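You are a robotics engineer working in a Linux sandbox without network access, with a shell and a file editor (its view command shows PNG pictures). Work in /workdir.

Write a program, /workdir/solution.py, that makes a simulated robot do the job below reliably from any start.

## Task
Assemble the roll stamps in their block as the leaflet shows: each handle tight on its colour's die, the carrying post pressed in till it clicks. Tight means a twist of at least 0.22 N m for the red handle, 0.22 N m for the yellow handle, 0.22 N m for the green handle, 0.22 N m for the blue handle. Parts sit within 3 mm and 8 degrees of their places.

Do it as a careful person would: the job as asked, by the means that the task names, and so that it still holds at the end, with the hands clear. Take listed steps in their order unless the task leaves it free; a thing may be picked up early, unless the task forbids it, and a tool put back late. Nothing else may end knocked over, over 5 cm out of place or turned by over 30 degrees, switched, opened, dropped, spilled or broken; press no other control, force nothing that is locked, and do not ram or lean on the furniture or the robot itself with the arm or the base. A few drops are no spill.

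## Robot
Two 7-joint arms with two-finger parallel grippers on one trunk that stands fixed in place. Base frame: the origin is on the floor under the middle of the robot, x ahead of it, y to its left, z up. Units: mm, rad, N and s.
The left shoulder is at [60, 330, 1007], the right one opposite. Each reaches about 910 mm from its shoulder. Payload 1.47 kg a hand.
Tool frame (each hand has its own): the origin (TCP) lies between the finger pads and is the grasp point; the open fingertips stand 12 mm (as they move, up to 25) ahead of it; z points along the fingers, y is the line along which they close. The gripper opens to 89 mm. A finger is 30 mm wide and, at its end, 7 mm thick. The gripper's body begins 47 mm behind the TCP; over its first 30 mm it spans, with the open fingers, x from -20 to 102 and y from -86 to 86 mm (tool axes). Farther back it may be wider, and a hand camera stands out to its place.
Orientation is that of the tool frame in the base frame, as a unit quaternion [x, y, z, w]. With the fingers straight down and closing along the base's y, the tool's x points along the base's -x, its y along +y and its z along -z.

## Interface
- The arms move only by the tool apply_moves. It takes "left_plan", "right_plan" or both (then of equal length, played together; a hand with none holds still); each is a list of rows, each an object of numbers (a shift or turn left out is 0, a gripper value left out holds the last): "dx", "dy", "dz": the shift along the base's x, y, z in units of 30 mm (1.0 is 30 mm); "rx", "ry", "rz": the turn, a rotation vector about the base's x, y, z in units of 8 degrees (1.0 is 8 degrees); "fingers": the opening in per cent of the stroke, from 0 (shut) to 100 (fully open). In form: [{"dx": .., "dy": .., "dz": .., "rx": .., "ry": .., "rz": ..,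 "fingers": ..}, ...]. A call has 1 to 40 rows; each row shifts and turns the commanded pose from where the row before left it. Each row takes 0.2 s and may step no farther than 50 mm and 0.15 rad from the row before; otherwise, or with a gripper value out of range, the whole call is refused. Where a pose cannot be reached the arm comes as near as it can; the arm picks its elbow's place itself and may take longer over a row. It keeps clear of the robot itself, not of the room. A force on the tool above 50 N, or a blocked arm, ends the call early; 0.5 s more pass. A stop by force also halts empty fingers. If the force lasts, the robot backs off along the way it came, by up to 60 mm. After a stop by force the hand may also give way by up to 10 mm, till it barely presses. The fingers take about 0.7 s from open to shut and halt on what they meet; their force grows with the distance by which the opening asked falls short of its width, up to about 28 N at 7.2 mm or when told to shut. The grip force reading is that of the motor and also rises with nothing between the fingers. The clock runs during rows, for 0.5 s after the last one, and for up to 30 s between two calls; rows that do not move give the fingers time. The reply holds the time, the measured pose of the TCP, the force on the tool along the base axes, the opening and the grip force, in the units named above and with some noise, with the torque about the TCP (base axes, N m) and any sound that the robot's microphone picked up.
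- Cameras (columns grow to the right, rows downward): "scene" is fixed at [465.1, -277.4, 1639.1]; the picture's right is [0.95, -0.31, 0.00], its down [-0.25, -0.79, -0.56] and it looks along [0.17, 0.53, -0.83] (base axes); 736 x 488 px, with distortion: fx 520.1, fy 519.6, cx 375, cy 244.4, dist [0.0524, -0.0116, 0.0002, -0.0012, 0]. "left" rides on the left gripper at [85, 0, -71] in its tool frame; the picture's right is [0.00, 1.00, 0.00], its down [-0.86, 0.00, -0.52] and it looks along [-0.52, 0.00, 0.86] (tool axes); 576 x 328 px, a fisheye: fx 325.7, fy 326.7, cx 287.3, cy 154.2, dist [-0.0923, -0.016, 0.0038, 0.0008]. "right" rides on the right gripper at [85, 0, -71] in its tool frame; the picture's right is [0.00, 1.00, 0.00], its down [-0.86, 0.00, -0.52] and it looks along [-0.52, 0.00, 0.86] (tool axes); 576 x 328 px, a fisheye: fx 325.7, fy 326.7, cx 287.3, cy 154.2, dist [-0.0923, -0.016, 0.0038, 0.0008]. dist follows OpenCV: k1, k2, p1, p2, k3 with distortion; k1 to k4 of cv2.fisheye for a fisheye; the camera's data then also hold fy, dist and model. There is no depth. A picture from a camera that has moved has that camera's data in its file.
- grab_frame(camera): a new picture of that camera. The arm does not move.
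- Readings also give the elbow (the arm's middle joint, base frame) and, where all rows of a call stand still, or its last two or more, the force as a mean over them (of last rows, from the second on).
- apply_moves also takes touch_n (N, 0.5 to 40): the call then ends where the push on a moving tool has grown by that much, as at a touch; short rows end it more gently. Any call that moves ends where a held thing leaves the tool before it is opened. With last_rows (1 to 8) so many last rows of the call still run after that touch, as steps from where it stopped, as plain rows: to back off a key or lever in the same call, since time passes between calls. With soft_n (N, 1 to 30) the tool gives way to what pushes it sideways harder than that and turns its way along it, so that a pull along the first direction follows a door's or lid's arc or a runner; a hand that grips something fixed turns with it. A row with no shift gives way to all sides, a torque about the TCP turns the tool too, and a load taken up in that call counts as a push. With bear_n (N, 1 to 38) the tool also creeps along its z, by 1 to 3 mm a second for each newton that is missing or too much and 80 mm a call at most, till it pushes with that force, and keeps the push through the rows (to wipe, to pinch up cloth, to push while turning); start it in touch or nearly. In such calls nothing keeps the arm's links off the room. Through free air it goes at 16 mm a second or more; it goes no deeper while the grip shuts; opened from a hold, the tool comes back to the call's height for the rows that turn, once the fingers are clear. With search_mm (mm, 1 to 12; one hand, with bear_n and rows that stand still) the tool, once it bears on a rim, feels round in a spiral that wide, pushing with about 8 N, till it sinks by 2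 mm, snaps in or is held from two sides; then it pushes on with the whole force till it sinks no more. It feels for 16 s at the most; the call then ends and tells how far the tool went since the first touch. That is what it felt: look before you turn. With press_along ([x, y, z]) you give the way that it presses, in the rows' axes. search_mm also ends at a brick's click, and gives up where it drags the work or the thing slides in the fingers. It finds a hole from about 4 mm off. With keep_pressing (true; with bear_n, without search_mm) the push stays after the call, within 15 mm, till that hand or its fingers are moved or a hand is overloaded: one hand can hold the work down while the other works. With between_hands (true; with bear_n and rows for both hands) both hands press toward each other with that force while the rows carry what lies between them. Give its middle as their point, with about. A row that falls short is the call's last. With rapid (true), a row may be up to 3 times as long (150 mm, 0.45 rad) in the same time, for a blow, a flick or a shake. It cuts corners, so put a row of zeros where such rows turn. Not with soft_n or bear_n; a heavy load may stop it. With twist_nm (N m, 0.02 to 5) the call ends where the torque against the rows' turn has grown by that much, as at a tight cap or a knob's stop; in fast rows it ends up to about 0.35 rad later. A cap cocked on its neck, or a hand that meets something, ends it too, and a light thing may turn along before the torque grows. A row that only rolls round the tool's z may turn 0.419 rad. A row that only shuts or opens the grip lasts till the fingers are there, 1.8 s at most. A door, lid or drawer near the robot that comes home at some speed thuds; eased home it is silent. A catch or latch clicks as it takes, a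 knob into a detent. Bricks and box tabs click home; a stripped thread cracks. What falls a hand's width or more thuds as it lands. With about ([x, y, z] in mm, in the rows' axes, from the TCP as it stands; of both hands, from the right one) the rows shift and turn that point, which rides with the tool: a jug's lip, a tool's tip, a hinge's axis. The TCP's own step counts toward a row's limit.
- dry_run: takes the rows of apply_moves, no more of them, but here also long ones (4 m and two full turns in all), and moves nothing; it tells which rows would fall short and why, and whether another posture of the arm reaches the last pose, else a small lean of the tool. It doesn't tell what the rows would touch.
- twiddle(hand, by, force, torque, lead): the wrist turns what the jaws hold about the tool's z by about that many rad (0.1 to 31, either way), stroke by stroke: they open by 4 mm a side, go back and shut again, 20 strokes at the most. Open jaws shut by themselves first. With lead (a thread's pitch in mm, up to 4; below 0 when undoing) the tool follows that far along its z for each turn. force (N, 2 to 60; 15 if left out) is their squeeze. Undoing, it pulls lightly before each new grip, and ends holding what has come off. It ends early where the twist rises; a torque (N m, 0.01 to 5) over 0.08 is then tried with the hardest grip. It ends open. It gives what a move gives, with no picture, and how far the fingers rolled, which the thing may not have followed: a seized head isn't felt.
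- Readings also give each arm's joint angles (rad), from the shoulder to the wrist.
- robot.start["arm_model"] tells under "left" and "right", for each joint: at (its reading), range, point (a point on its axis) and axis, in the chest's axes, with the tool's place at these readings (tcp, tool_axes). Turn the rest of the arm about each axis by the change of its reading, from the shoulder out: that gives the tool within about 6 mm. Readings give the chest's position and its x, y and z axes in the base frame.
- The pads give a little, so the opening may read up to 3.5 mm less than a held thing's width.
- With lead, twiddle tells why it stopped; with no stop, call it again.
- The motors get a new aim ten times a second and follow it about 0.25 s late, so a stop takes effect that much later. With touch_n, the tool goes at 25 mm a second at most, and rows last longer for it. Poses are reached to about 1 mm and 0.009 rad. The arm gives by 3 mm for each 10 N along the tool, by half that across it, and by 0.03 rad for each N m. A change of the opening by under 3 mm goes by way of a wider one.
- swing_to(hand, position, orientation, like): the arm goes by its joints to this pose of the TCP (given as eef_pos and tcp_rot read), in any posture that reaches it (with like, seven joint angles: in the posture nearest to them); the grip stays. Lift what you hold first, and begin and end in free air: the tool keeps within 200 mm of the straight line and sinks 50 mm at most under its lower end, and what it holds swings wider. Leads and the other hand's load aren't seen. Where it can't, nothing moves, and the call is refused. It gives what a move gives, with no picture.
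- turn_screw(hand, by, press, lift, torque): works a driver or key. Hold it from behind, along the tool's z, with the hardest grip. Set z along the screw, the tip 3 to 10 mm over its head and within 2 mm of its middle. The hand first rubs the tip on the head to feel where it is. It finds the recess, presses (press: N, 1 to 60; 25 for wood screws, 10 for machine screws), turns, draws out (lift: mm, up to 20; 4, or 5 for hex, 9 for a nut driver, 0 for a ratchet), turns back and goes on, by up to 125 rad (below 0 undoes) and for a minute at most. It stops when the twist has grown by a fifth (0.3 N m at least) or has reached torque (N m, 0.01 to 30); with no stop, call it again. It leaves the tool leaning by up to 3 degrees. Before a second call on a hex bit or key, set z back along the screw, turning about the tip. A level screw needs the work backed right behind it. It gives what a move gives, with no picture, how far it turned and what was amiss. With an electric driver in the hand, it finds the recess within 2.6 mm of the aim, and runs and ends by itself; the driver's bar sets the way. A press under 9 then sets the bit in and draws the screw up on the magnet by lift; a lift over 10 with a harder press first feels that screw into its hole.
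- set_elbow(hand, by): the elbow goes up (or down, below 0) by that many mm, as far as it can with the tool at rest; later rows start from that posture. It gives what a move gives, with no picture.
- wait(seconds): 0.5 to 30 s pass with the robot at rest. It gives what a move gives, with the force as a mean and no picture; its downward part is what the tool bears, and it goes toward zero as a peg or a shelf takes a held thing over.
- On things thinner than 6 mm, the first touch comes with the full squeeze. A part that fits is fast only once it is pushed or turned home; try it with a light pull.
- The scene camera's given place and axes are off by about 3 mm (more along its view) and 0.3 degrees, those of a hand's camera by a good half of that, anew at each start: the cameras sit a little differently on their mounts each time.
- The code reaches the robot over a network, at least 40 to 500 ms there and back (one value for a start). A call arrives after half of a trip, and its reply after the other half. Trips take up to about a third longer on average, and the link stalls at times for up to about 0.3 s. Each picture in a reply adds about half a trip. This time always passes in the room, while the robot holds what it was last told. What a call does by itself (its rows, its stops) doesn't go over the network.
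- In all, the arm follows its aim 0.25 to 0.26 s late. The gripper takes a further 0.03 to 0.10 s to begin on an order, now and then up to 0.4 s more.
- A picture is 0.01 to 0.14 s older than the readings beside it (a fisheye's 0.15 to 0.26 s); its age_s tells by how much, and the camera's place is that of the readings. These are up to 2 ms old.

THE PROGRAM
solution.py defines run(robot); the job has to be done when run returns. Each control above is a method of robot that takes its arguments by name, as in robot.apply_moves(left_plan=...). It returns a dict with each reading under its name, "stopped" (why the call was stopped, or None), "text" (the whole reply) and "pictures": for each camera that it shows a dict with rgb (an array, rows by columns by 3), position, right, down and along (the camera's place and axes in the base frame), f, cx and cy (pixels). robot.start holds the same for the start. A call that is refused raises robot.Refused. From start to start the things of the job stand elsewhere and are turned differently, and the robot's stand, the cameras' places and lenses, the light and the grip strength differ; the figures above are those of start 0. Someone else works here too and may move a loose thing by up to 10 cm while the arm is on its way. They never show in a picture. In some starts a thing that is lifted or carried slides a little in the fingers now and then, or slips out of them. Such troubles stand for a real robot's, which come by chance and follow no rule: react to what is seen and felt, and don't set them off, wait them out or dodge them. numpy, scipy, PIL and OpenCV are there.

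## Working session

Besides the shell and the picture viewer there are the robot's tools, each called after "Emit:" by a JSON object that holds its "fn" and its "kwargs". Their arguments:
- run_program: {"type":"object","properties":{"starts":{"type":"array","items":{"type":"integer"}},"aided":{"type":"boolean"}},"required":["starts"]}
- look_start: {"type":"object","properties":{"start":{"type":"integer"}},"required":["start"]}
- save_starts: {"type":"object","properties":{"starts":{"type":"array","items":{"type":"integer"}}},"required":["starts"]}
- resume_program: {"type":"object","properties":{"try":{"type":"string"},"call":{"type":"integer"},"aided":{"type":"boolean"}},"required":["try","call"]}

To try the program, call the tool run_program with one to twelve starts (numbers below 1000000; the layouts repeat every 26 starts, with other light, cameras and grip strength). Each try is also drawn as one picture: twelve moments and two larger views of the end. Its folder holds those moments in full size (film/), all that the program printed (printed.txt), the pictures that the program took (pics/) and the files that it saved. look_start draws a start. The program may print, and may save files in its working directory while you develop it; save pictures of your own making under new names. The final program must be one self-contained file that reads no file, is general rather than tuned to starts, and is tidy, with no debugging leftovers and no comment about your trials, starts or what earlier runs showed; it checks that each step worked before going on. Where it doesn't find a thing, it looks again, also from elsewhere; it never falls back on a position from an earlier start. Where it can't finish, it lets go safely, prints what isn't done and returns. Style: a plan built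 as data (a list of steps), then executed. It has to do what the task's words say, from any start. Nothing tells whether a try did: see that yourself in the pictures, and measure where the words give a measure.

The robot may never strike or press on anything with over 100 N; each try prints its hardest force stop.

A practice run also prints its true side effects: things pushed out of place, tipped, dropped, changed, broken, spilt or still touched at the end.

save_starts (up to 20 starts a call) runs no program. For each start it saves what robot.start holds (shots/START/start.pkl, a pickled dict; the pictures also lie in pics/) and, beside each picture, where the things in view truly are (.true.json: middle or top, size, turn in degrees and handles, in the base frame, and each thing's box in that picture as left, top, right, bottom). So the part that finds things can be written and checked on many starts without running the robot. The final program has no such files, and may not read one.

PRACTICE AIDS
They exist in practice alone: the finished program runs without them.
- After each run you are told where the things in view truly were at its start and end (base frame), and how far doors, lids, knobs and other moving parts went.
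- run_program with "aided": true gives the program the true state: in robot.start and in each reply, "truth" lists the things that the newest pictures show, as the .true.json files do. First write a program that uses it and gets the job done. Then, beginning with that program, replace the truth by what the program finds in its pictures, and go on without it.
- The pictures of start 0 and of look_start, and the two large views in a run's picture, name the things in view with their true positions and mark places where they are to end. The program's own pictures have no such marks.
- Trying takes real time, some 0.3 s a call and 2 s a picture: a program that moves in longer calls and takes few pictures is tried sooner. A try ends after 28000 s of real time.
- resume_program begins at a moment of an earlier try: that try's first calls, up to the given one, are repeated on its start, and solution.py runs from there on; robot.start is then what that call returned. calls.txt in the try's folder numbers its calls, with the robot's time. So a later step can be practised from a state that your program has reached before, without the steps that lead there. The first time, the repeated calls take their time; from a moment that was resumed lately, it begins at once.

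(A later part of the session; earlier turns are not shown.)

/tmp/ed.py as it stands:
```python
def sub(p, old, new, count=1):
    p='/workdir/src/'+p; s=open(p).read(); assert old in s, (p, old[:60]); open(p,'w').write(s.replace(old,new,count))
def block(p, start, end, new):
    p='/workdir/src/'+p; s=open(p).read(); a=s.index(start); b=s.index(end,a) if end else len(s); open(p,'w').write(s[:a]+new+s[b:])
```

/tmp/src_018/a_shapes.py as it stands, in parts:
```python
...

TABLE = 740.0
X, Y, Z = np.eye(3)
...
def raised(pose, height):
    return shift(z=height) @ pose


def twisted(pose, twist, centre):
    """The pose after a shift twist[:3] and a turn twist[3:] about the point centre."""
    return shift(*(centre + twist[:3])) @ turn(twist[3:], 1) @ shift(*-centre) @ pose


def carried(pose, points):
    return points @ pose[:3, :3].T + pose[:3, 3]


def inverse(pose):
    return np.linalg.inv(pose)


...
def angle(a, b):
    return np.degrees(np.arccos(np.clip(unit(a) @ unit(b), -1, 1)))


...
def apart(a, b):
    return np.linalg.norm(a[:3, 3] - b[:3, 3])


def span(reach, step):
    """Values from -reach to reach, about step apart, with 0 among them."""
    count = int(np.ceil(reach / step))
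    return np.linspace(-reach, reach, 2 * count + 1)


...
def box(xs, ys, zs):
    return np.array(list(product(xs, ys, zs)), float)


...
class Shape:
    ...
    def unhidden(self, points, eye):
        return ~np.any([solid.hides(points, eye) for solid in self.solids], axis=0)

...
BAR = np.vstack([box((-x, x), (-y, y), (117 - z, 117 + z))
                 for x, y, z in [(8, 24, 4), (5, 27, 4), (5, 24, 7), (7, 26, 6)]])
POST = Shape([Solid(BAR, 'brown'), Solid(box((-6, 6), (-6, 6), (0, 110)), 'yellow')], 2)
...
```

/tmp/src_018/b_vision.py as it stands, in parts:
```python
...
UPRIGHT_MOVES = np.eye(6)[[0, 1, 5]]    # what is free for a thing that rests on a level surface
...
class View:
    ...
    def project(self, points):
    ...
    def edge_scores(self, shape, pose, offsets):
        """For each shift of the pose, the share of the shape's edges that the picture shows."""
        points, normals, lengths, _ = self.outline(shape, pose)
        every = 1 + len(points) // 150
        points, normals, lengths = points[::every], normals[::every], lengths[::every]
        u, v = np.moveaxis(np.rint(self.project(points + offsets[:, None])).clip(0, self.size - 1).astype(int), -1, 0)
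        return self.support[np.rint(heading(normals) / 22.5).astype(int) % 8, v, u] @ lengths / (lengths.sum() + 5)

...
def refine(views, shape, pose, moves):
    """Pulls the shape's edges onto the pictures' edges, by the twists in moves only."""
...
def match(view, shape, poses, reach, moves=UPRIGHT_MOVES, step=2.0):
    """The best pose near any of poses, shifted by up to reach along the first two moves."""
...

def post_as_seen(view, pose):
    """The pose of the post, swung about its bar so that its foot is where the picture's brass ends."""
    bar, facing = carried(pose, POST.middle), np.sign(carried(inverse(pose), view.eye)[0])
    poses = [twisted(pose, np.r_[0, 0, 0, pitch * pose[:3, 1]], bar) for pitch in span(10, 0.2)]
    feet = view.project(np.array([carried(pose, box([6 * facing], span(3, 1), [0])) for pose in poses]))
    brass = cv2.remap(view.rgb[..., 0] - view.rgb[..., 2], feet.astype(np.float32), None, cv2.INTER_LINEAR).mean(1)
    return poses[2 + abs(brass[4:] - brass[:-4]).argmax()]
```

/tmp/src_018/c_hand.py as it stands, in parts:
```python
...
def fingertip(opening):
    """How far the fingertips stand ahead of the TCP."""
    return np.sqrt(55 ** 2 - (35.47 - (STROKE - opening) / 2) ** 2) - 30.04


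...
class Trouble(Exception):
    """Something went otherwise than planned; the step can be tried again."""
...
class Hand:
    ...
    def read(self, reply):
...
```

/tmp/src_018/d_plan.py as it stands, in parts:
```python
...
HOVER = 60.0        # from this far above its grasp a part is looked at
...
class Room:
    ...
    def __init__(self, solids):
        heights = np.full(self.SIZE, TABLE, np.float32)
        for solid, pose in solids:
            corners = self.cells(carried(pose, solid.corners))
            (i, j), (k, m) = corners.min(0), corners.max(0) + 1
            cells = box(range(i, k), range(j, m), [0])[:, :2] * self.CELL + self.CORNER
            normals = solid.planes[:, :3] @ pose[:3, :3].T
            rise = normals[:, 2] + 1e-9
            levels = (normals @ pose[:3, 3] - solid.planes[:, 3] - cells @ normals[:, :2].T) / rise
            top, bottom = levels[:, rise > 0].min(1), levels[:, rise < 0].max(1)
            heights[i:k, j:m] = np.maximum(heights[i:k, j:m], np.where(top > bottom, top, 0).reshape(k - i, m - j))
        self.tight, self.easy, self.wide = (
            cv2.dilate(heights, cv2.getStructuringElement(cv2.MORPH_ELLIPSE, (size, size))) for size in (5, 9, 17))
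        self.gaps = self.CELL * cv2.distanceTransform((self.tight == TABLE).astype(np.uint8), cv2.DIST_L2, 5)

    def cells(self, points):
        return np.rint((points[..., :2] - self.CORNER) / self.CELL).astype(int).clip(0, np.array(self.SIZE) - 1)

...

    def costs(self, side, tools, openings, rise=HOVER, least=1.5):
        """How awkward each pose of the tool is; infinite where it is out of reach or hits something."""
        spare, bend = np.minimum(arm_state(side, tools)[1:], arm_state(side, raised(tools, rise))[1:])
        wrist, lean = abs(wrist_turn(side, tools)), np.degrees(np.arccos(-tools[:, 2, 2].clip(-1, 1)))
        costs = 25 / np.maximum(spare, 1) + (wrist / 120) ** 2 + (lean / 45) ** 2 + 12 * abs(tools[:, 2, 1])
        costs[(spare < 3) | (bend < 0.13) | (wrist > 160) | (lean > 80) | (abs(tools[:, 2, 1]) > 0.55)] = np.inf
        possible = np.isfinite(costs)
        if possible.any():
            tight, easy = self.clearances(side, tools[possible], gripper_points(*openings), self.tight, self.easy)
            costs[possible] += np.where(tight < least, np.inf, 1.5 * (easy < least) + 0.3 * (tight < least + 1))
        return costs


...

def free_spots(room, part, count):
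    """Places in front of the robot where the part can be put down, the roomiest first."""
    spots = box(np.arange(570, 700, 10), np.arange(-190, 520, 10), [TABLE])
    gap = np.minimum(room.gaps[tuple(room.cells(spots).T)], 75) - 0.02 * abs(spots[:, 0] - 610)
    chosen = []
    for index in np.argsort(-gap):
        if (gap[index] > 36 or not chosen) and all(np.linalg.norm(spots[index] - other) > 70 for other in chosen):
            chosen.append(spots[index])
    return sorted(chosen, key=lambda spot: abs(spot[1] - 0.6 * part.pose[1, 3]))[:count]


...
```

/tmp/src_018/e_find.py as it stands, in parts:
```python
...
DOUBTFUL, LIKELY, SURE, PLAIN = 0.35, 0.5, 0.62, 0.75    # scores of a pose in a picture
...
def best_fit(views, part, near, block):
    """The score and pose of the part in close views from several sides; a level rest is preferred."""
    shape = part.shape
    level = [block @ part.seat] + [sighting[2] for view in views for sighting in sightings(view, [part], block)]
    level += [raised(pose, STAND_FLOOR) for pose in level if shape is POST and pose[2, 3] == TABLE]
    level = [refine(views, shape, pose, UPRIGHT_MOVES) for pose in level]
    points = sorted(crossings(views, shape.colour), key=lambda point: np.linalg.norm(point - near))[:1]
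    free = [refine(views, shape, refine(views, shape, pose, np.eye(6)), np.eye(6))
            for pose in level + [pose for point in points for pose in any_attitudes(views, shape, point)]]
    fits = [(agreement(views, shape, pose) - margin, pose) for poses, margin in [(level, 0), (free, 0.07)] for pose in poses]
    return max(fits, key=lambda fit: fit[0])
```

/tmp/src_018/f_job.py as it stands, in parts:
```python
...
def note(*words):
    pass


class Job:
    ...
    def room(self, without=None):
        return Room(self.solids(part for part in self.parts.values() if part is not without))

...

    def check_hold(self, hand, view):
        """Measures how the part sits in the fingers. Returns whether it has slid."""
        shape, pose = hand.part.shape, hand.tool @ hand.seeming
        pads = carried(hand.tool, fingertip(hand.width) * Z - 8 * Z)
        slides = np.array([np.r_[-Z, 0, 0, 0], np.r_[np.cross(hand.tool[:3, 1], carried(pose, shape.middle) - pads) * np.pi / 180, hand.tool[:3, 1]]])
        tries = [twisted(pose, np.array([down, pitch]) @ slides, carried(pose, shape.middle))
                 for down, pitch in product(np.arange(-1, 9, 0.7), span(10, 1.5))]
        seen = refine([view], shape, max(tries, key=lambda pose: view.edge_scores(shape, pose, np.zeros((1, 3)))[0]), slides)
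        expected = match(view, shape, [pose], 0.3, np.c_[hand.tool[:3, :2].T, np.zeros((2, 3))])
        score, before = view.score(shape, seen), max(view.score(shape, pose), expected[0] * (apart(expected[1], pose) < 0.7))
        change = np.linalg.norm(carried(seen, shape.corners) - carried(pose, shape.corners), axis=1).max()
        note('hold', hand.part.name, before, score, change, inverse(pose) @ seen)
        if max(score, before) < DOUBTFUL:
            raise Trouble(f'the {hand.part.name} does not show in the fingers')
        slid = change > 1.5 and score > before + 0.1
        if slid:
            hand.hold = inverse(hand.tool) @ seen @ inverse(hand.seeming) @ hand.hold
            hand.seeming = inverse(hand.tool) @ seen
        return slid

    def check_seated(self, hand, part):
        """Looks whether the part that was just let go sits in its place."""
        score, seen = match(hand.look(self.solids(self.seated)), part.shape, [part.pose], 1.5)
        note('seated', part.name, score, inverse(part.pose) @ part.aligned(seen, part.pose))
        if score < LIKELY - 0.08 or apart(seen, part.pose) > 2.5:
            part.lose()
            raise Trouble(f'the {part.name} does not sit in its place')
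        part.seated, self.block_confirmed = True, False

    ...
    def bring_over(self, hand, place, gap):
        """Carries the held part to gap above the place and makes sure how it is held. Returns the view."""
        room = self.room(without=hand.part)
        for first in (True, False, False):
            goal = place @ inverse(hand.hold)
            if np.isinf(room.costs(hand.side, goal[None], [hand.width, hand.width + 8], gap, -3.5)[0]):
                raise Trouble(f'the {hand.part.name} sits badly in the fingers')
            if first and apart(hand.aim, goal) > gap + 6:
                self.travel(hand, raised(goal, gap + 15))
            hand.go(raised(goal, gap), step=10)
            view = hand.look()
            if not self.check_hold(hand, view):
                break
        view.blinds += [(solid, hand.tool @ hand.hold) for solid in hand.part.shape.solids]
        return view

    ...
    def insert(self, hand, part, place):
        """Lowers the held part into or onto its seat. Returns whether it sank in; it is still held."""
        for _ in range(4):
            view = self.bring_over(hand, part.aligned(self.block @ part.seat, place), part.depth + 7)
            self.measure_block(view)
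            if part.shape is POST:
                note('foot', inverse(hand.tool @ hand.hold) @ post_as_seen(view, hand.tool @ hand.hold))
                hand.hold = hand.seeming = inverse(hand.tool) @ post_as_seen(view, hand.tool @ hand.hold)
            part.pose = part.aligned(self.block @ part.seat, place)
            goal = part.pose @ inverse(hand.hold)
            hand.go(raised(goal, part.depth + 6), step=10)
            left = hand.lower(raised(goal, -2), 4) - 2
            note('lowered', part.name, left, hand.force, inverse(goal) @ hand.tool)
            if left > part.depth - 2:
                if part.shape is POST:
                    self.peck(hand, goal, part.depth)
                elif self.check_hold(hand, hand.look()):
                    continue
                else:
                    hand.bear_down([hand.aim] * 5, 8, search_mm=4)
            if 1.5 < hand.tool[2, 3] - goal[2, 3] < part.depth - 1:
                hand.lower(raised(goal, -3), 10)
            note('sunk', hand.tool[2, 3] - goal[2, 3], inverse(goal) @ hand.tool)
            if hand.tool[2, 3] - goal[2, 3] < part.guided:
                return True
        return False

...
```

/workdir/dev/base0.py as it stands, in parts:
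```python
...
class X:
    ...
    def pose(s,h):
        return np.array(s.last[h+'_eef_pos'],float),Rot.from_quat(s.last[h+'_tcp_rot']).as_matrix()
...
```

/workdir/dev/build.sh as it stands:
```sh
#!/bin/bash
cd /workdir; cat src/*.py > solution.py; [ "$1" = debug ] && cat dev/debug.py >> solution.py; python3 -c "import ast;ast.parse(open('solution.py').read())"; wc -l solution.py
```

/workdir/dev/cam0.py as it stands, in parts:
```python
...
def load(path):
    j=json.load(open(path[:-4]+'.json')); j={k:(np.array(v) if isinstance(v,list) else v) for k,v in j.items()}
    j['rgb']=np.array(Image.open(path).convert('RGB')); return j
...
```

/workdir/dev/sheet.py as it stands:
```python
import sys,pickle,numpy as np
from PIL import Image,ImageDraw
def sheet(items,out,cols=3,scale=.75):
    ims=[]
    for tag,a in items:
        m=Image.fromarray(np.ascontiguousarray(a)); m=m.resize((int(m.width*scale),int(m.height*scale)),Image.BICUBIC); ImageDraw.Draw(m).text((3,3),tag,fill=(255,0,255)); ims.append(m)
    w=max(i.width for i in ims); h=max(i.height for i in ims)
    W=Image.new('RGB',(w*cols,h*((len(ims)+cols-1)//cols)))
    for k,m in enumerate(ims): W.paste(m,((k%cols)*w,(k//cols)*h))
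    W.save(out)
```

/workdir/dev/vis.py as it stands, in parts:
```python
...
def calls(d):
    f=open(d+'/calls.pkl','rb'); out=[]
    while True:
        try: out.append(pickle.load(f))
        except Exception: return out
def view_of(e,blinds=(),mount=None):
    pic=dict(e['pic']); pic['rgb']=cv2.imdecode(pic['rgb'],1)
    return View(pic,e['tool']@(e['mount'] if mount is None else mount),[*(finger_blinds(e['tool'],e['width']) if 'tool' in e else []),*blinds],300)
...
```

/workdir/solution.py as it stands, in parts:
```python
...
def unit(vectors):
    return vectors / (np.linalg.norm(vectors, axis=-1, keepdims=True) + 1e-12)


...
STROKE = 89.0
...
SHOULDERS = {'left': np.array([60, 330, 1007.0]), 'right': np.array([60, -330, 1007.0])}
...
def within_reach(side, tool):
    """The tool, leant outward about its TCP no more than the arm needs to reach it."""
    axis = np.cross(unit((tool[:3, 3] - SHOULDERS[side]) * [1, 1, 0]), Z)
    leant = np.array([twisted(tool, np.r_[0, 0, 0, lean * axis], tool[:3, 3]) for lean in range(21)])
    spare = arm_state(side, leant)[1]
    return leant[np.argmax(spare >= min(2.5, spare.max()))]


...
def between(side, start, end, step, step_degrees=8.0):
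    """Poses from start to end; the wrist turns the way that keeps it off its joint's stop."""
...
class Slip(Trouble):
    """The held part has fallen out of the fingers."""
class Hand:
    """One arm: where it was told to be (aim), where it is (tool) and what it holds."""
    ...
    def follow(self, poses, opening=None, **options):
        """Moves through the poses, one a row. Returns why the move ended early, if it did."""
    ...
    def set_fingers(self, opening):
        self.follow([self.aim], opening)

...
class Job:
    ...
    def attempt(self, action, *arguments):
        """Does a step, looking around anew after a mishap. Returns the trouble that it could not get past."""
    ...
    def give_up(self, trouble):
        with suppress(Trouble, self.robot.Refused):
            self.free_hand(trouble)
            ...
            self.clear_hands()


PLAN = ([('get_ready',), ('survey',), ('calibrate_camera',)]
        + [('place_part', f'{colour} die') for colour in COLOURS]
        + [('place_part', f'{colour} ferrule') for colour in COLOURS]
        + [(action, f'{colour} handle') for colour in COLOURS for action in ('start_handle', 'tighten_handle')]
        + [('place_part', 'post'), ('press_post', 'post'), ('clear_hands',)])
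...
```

View /workdir/pics/show.png

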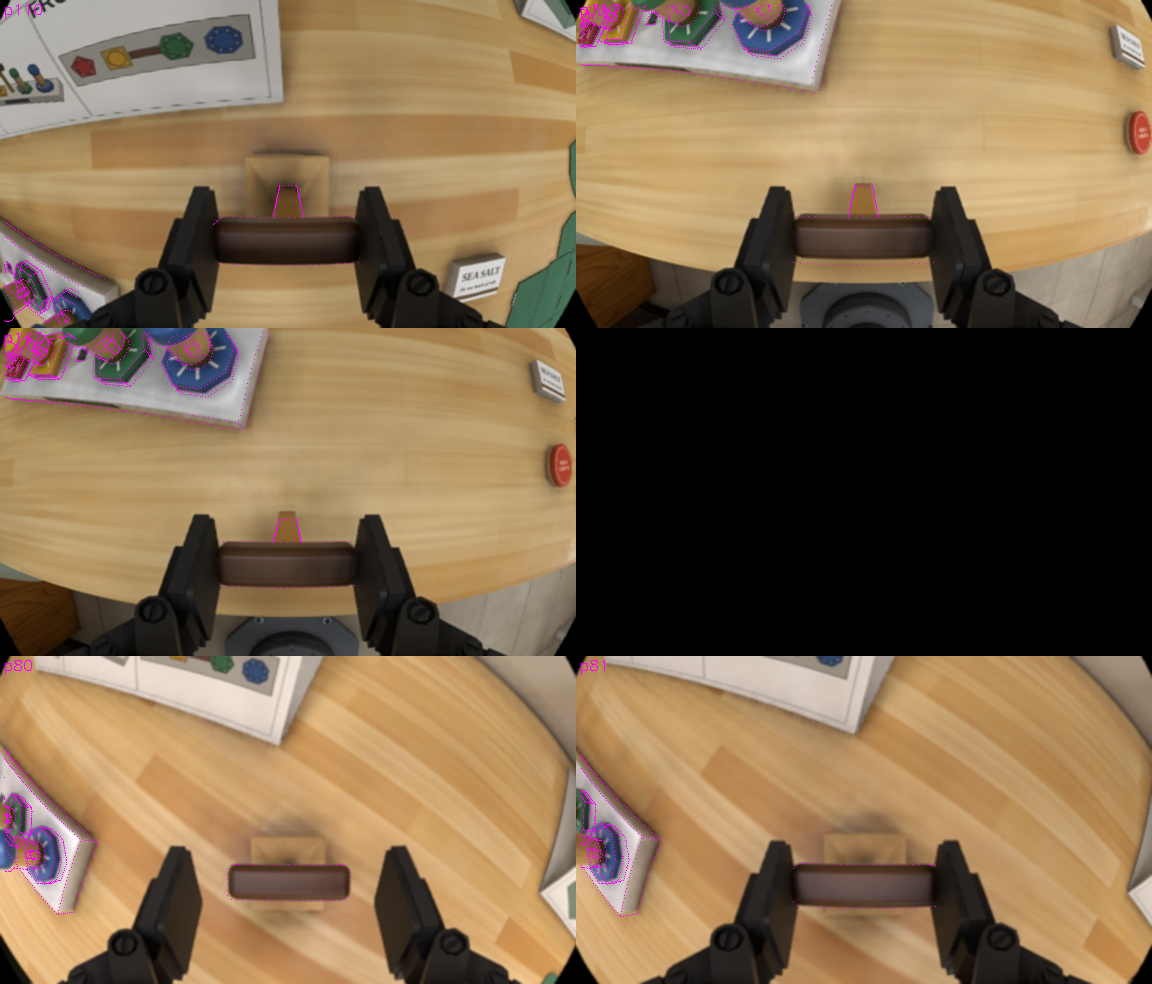

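```bash
cd /workdir && cat > dev/t9.py <<'EOF'
exec(open('/workdir/dev/vis.py').read())
# post in hand: believed vs true
for d in sys.argv[1:]:
    C=calls(d); print(d[5:])
    for i,(n,name,kw,rep,e) in enumerate(C):
        if name=='grab_frame' and e.get('held')=='post':
            T=[t for t in rep.get('truth',[]) if 'post' in t['name']]
            P=e['tool']@e['hold']
            if T: t=T[0]; print('  ',n,kw['camera'][0],'lean%d'%angle(e['tool'][:3,2],-Z),'tilt%.1f'%angle(P[:3,2],Z),'true-bel',(np.array(t['centre'])-carried(P,62*Z)).round(1),'tilt',t.get('tilt'),t.get('foot_top_z'))
EOF
python3 dev/t9.py runs/018_start*; python3 - <<'EOF'
exec(open('/workdir/dev/vis.py').read())
for n,name,kw,rep,e in calls('/workdir/runs/018_start4'):
    if 444<=n<=448: print(n,rep.get('right_contact_force'),rep.get('right_ft_torque'),rep.get('right_width'),rep.get('stopped'),rep['clock'] if 'clock' in rep else '')
    if n==444: print([t for t in rep['truth'] if 'post' in t['name']])
EOF
```

```text
018_start11
   375 r lean35 tilt0.1 true-bel [-1.2  0.4  0.2] tilt 0 [753.0, 877.0]
   393 l lean14 tilt0.2 true-bel [-0.   0.1 -0.1] tilt 0 [779.0, 903.0]
018_start12
   397 r lean34 tilt0.2 true-bel [-0.8 -2.4  0.1] tilt 1 [751.0, 876.0]
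   413 l lean15 tilt0.2 true-bel [ 0.8 -0.1 -0.3] tilt 0 [780.0, 904.0]
018_start13
   381 r lean59 tilt0.1 true-bel [ 0.7 -0.6  0.2] tilt 0 [753.0, 877.0]
   397 l lean10 tilt0.2 true-bel [ 0.5 -0.3  0.1] tilt 0 [779.0, 903.0]
018_start14
   376 r lean20 tilt0.1 true-bel [-1.2 -0.9 -0.2] tilt 1 [751.0, 875.0]
   392 l lean9 tilt0.2 true-bel [ 0.4 -0.4  1. ] tilt 0 [779.0, 904.0]
018_start15
   383 l lean20 tilt0.2 true-bel [ 2.6 -0.1  3.8] tilt 1 [785.0, 909.0]
   388 l lean19 tilt0.3 true-bel [ 1.  -0.1  4. ] tilt 2 [784.0, 909.0]
   393 l lean20 tilt0.2 true-bel [ 0.6 -0.5  4.1] tilt 2 [783.0, 908.0]
018_start17
   418 r lean25 tilt0.4 true-bel [ 0.3 -1.3 -0.1] tilt 1 [752.0, 877.0]
   434 l lean14 tilt0.1 true-bel [ 0.8  0.2 -0.8] tilt 0 [779.0, 903.0]
018_start4
   442 r lean29 tilt0.3 true-bel [-0.3 -0.4 -5.8] tilt 1 [746.0, 871.0]
   444 r lean31 tilt0.2 true-bel [ 1.8 -0.4 -0.9] tilt 3 [751.0, 876.0]
018_start5
   376 r lean39 tilt0.3 true-bel [-1.4 -1.9  0.1] tilt 1 [752.0, 878.0]
   394 l lean9 tilt0.1 true-bel [-0.2 -0.4 -0.1] tilt 0 [780.0, 904.0]
018_start6
   414 r lean25 tilt0.2 true-bel [-2.9  0.7  0.2] tilt 1 [752.0, 877.0]
   430 l lean15 tilt0.2 true-bel [-0.1  0.4  0.1] tilt 1 [780.0, 904.0]
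018_start9
   374 r lean20 tilt0.3 true-bel [3.5 0.9 0.2] tilt 0 [752.0, 877.0]
   390 l lean10 tilt0.1 true-bel [ 0.4 -0.6  0.3] tilt 0 [780.0, 904.0]
444 None None None None 
[{'name': 'carrying post', 'centre': [581.0, 11.0, 814.0], 'size': [54.0, 16.0, 124.0], 'yaw': -90.0, 'tilt': 3, 'foot_top_z': [751.0, 876.0]}]
445 [0.6, -1.0, -0.2] [0.02, -0.01, 0.01] 53.7 stopped in row 8 (right hand): the force on the tool changed by as much as was asked; the commanded pose now lies on the row's line, as far along as the tool got 1195.6
446 [-0.2, 0.1, 0.2] [0.03, 0.01, 0.03] 60.0 None 1197.0
447 [-0.4, 0.4, 0.2] [0.04, -0.02, -0.01] 69.8 None 1198.4
448 [0.9, -0.3, -0.3] [0.02, 0.02, -0.02] 69.8 None 1200.2
```

```bash
cd /workdir && cat > dev/t10.py <<'EOF'
exec(open('/workdir/dev/vis.py').read())
ims=[]
for d in sorted(glob.glob('/workdir/runs/01[78]_start*')):
    for n,name,kw,rep,e in calls(d):
        if name=='grab_frame' and e.get('held')=='post' and abs(e['width']-54)<3:
            v=view_of(e); pose=e['tool']@e['seeming']; T=[t for t in rep.get('truth',[]) if 'post' in t['name']]
            bar, facing = carried(pose, POST.middle), np.sign(carried(inverse(pose), v.eye)[0])
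            ps=span(10,.2); poses = [twisted(pose, np.r_[0, 0, 0, p * pose[:3, 1]], bar) for p in ps]
            pts=np.array([carried(q, box([6 * facing], span(3, 1), [0])) for q in poses]); feet=v.project(pts)
            vis=np.array([POST.unhidden(np.array([[6.2*facing,0,0]]),carried(inverse(q),v.eye))[0] for q in poses])
            brass = cv2.remap(v.rgb[..., 0] - v.rgb[..., 2], feet.astype(np.float32), None, cv2.INTER_LINEAR).mean(1)
            st=abs(brass[4:]-brass[:-4]); ok=vis[4:]&vis[:-4]; k=(st*ok).argmax()
            print(d[14:],n,kw['camera'][0],'lean%d'%angle(e['tool'][:3,2],-Z),'vis%.1f..%.1f'%((ps[vis].min(),ps[vis].max()) if vis.any() else (0,0)),'pitch%.1f step%.0f'%(ps[2+k],(st*ok)[k]),'true',T and T[0].get('tilt'))
EOF
python3 dev/t10.py
```

```text
017_start0 488 l lean55 vis-5.8..10.0 pitch-5.4 step16 true 1
017_start0 501 l lean10 vis-10.0..10.0 pitch0.4 step26 true 0
017_start1 386 r lean24 vis-10.0..10.0 pitch0.6 step9 true 1
017_start1 401 l lean9 vis-10.0..10.0 pitch0.2 step25 true 0
017_start10 507 r lean35 vis-10.0..5.8 pitch4.4 step15 true 2
017_start10 578 l lean14 vis-10.0..10.0 pitch0.2 step23 true 0
017_start13 385 r lean60 vis-10.0..10.0 pitch-9.6 step23 true 1
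017_start13 400 l lean9 vis-10.0..10.0 pitch0.4 step28 true 0
017_start13 403 l lean9 vis-10.0..10.0 pitch0.4 step22 true 0
017_start13 407 l lean9 vis-10.0..10.0 pitch2.4 step26 true 2
017_start13 410 l lean9 vis-10.0..10.0 pitch2.4 step23 true 2
017_start16 443 r lean19 vis-10.0..10.0 pitch0.8 step23 true 1
017_start16 460 l lean15 vis-10.0..10.0 pitch0.6 step24 true 0
017_start17 509 r lean24 vis-10.0..10.0 pitch0.2 step11 true 0
017_start17 524 l lean15 vis-10.0..10.0 pitch0.4 step22 true 0
017_start2 436 r lean34 vis-10.0..7.0 pitch6.6 step21 true 1
017_start2 455 l lean15 vis-10.0..10.0 pitch0.4 step24 true 0
017_start24 388 r lean54 vis-3.8..10.0 pitch-3.4 step15 true 0
017_start24 403 l lean10 vis-10.0..10.0 pitch0.2 step22 true 0
017_start25 472 l lean9 vis-10.0..10.0 pitch0.2 step31 true 0
017_start7 503 r lean30 vis-10.0..10.0 pitch0.2 step8 true 1
017_start7 520 l lean15 vis-10.0..10.0 pitch0.2 step26 true 0
017_start7 523 l lean15 vis-10.0..10.0 pitch0.4 step23 true 0
018_start11 375 r lean35 vis-10.0..6.6 pitch6.0 step21 true 0
018_start11 393 l lean14 vis-10.0..10.0 pitch0.4 step27 true 0
018_start12 397 r lean34 vis-10.0..7.0 pitch6.4 step22 true 1
018_start12 413 l lean15 vis-10.0..10.0 pitch0.4 step25 true 0
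018_start13 381 r lean59 vis-10.0..10.0 pitch-9.4 step23 true 0
018_start13 397 l lean10 vis-10.0..10.0 pitch0.4 step24 true 0
018_start14 376 r lean20 vis-10.0..10.0 pitch0.6 step11 true 1
018_start14 392 l lean9 vis-10.0..10.0 pitch0.6 step19 true 0
018_start15 383 l lean20 vis-10.0..10.0 pitch0.4 step25 true 1
018_start15 388 l lean19 vis-10.0..10.0 pitch0.6 step22 true 2
018_start15 393 l lean20 vis-10.0..10.0 pitch1.4 step22 true 2
018_start17 418 r lean25 vis-10.0..10.0 pitch0.4 step11 true 1
018_start17 434 l lean14 vis-10.0..10.0 pitch0.2 step23 true 0
018_start4 442 r lean29 vis-10.0..10.0 pitch9.6 step18 true 1
018_start4 444 r lean31 vis-10.0..9.0 pitch8.4 step26 true 3
018_start5 376 r lean39 vis-10.0..2.4 pitch0.0 step10 true 1
018_start5 394 l lean9 vis-10.0..10.0 pitch0.4 step24 true 0
018_start6 414 r lean25 vis-10.0..10.0 pitch0.4 step13 true 1
018_start6 430 l lean15 vis-10.0..10.0 pitch0.6 step24 true 1
018_start9 374 r lean20 vis-10.0..10.0 pitch0.6 step17 true 0
018_start9 390 l lean10 vis-10.0..10.0 pitch0.0 step27 true 0
```

```bash
cd /workdir && cat > /tmp/e4.py <<'EOF'
exec(open('/workdir/dev/ed.py').read())
block('b_vision.py','\ndef post_as_seen(',None,'''def post_as_seen(view, pose):
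    """The pose of the post, swung about its bar so that its foot is where the picture's brass ends."""
    bar, facing = carried(pose, POST.middle), np.sign(carried(inverse(pose), view.eye)[0])
    pitches = span(8, 0.2)
    poses = [twisted(pose, np.r_[0, 0, 0, pitch * pose[:3, 1]], bar) for pitch in pitches]
    feet = view.project(np.array([carried(pose, box([6 * facing], span(3, 1), [0])) for pose in poses])).astype(np.float32)
    cover = cv2.convexHull(view.project(carried(pose, BAR)).astype(np.float32))
    clear = np.array([cv2.pointPolygonTest(cover, foot.mean(0).tolist(), True) < -5 for foot in feet])
    brass = cv2.remap(view.rgb[..., 0] - view.rgb[..., 2], feet, None, cv2.INTER_LINEAR).mean(1)
    steps = abs(brass[4:] - brass[:-4]) * clear[2:-2] / (1 + (pitches[2:-2] / 8) ** 2)
    return poses[2 + steps.argmax()] if steps.max() > 7 else pose


''')
block('f_job.py','    def check_hold(','    def check_seated(','''    def check_hold(self, hand, view):
        """Measures how the part sits in the fingers. Returns whether it has slid."""
        shape, pose, hinge = hand.part.shape, hand.tool @ hand.seeming, hand.tool[:3, 1]
        middle, pads = carried(pose, shape.middle), carried(hand.tool, (fingertip(hand.width) - 8) * Z)
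        end_on = shape is POST and hand.width > 40      # then only its foot tells how it is tilted
        tilt = np.r_[np.cross(hinge, middle - pads) * np.pi / 180, hinge]
        slides = np.array([np.r_[-Z, 0, 0, 0], np.r_[0.4 * np.cross(hinge, Z), 0, 0, 0] if end_on else tilt])
        tries = [twisted(pose, amounts @ slides, middle) for amounts in product(np.arange(-1, 9, 0.7), span(10, 1.5))]
        seen = max(tries, key=lambda pose: view.edge_scores(shape, pose, np.zeros((1, 3)))[0])
        seen = refine([view], shape, seen, slides)
        near_score, near = match(view, shape, [pose], 0.3, np.c_[hand.tool[:3, :2].T, np.zeros((2, 3))])
        score, before = view.score(shape, seen), max(view.score(shape, pose), near_score * (apart(near, pose) < 0.7))
        if max(score, before) < DOUBTFUL:
            raise Trouble(f'the {hand.part.name} does not show in the fingers')
        note('hold', hand.part.name, before, score, inverse(pose) @ seen)
        seen = seen if score > before + 0.1 else pose
        if end_on:
            seen = post_as_seen(view, seen)
            note('foot', inverse(pose) @ seen)
        slid = np.linalg.norm(carried(seen, shape.corners) - carried(pose, shape.corners), axis=1).max() > 1.5 + end_on
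        if slid:
            hand.hold = inverse(hand.tool) @ seen @ inverse(hand.seeming) @ hand.hold
            hand.seeming = inverse(hand.tool) @ seen
        return slid

''')
sub('f_job.py','''            if part.shape is POST:
                note('foot', inverse(hand.tool @ hand.hold) @ post_as_seen(view, hand.tool @ hand.hold))
''','''            if part.shape is POST and hand.width > 40:
''')
sub('f_job.py','''[hand.width, hand.width + 8], gap, -3.5)[0]):''','''[hand.width, hand.width + 8], gap, -3.5, slack=1)[0]):''')
sub('d_plan.py','rise=HOVER, least=1.5):','rise=HOVER, least=1.5, slack=0):')
sub('d_plan.py','''        costs = 25 / np.maximum(spare, 1) + (wrist / 120) ** 2 + (lean / 45) ** 2 + 12 * abs(tools[:, 2, 1])
        costs[(spare < 3) | (bend < 0.13) | (wrist > 160) | (lean > 80) | (abs(tools[:, 2, 1]) > 0.55)] = np.inf
''','''        roll = abs(tools[:, 2, 1])
        costs = 25 / np.maximum(spare, 1) + (wrist / 120) ** 2 + (lean / 45) ** 2 + 12 * roll + 4 * np.maximum(0, 0.3 - bend)
        costs[(spare < 3 - 3 * slack) | (bend < 0.13 - 0.08 * slack) | (wrist > 160 + 10 * slack)
              | (lean > 80 + 8 * slack) | (roll > 0.55 + 0.1 * slack)] = np.inf
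''')
sub('d_plan.py','''        self.gaps = self.CELL * cv2.distanceTransform((self.tight == TABLE).astype(np.uint8), cv2.DIST_L2, 5)
''','''        self.gaps = self.CELL * cv2.distanceTransform((self.tight == TABLE).astype(np.uint8), cv2.DIST_L2, 5).clip(0, 500)
''')
block('d_plan.py','def free_spots(','    chosen = []','''def free_spots(room, part, count):
    """Places where the part can be put down, and tip over without falling off the table."""
    nearest = FRONT_EDGE + 20 + max(50, part.shape.corners[:, 2].max())
    spots = box(np.arange(nearest, 700, 10), np.arange(-190, 520, 10), [TABLE])
    gap = np.minimum(room.gaps[tuple(room.cells(spots).T)], 75) - 0.02 * abs(spots[:, 0] - 610)
''')
sub('a_shapes.py','TABLE = 740.0','TABLE, FRONT_EDGE = 740.0, 505.0')
sub('e_find.py','''    fits = [(agreement''','''    sunk = [min(0, carried(pose, shape.corners)[:, 2].min() - TABLE) for pose in free]
    free = [refine(views, shape, raised(pose, -depth), UPRIGHT_MOVES) for pose, depth in zip(free, sunk)]
    fits = [(agreement''')
EOF
python3 /tmp/e4.py && dev/build.sh debug && cat > dev/t10.py <<'EOF'
exec(open('/workdir/dev/vis.py').read())
class R: start=pickle.load(open('/workdir/shots/0/start.pkl','rb'))
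for d in sorted(glob.glob('/workdir/runs/01[78]_start*')):
    out=[]
    for n,name,kw,rep,e in calls(d):
        if name=='grab_frame' and e.get('held')=='post':
            job=Job(R); h=job.hands[kw['camera']]; h.tool,h.width,h.hold,h.seeming,h.part=e['tool'],e['width'],e['hold'],e['seeming'],job.parts['post']
            s=job.check_hold(h,view_of(e)); T=[t for t in rep.get('truth',[]) if 'post' in t['name']]; P=h.tool@h.hold
            out.append('%s%d:%s'%(kw['camera'][0],angle(e['tool'][:3,2],-Z),'SLID tilt%.1f/%s err%s'%(angle(P[:3,2],Z),T[0]['tilt'],(T[0]['centre']-carried(P,62*Z)).round(1)) if s else T[0]['tilt']))
    print(d[14:],*out)
EOF
python3 dev/t10.py; grep -h "lowered post" runs/018*/log.txt | cut -d' ' -f6 | tr '\n' ' '
```

```text
1624 solution.py
017_start0 l55:1 l10:0
017_start1 r24:1 l9:0
017_start10 r35:2 l19:1 l14:0
017_start13 r60:1 l9:0 l9:0 l9:SLID tilt2.4/2 err[0.2 0.2 1.1] l9:SLID tilt2.4/2 err[ 0.9 -0.5  1.1]
017_start16 r19:1 l15:0
017_start17 r24:0 l15:0
017_start2 r34:1 l15:0
017_start24 r54:SLID tilt2.2/0 err[0.3 3.  0.4] l10:0
017_start25 r50:1 l9:0
017_start7 r30:1 l15:0 l15:0
018_start11 r35:0 l14:0
018_start12 r34:1 l15:0
018_start13 r59:0 l10:0
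018_start14 r20:1 l9:0
018_start15 l20:1 l19:2 l20:SLID tilt1.2/2 err[ 1.9 -0.4  4.1]
018_start17 r25:1 l14:0
018_start4 r29:SLID tilt0.2/1 err[-0.3 -0.4  1.1] r31:SLID tilt2.6/3 err[-0.8 -0.4 -0.9]
018_start5 r39:1 l9:0
018_start6 r25:1 l15:1
018_start9 r20:0 l10:0
1.11 1.30 1.51 1.11 8.29 7.90 5.85 1.19 1.41 11.10 1.29 
```

```bash
cd /workdir && sed -i 's/True) < -5 for foot/True) < -8 for foot/' src/b_vision.py && python3 dev/t10.py | grep SLID; cat > dev/drop.py <<'EOF'


# ---- practice only: each part is let go once on its way, to exercise the recovery
_go = Hand.go; _dropped = set(); _rng = None
def _dropping_go(self, goal, opening=None, step=30, via=()):
    if self.part and self.part.name not in _dropped and apart(self.aim, goal) > 60:
        _dropped.add(self.part.name)
        corners = [*via, goal]
        poses = [p for a, b in zip([self.aim, *corners], corners) for p in between(self.side, a, b, 15)]
        k = max(3, int(len(poses) * _rng.uniform(0.15, 0.7)))
        poses = [within_reach(self.side, p) for p in poses[:k]]
        if _rng.random() < 0.5 and 'post' not in self.part.name:
            last = raised(poses[-1], 15)
            poses += [twisted(last, np.r_[0, 0, 0, a * np.cross(unit((last[:3, 3] - SHOULDERS[self.side]) * [1, 1, 0]), Z)], last[:3, 3]) for a in (0, 7, 14, 21, 28)]
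        self.follow(poses); note('DROP', self.part.name, self.tool)
        self.set_fingers(STROKE)
        raise Slip('let go')
    return _go(self, goal, opening, step, via)
Hand.go = _dropping_go
TRIES = 5
def _run(robot):
    global _rng
    _rng = np.random.default_rng(int(10 * robot.start['left_eef_pos'][0]))
    job = Job(robot); bad = []
    for step in PLAN:
        if step[0] in ('tighten_handle', 'press_post') or (len(step) > 1 and step[1].split()[0] in bad): continue
        trouble = job.attempt(*step)
        if trouble:
            note('FAILED', step, trouble); print('FAILED', step, trouble); job.give_up(trouble)
            if len(step) < 2: return
            bad.append(step[1].split()[0])
            if len(bad) > 1: return
            if job.parts[step[1]].pose is None: del job.parts[step[1]]
EOF
dev/build.sh debug && cat dev/drop.py >> solution.py && rm -rf /tmp/src_019 && cp -r src /tmp/src_019
```

```text
017_start13 r60:1 l9:0 l9:0 l9:SLID tilt2.4/2 err[0.2 0.2 1.1] l9:SLID tilt2.4/2 err[ 0.9 -0.5  1.1]
018_start15 l20:1 l19:2 l20:SLID tilt1.2/2 err[ 1.9 -0.4  4.1]
018_start4 r29:SLID tilt0.2/1 err[-0.3 -0.4  1.1] r31:SLID tilt2.6/3 err[-0.8 -0.4 -0.9]
1624 solution.py
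```

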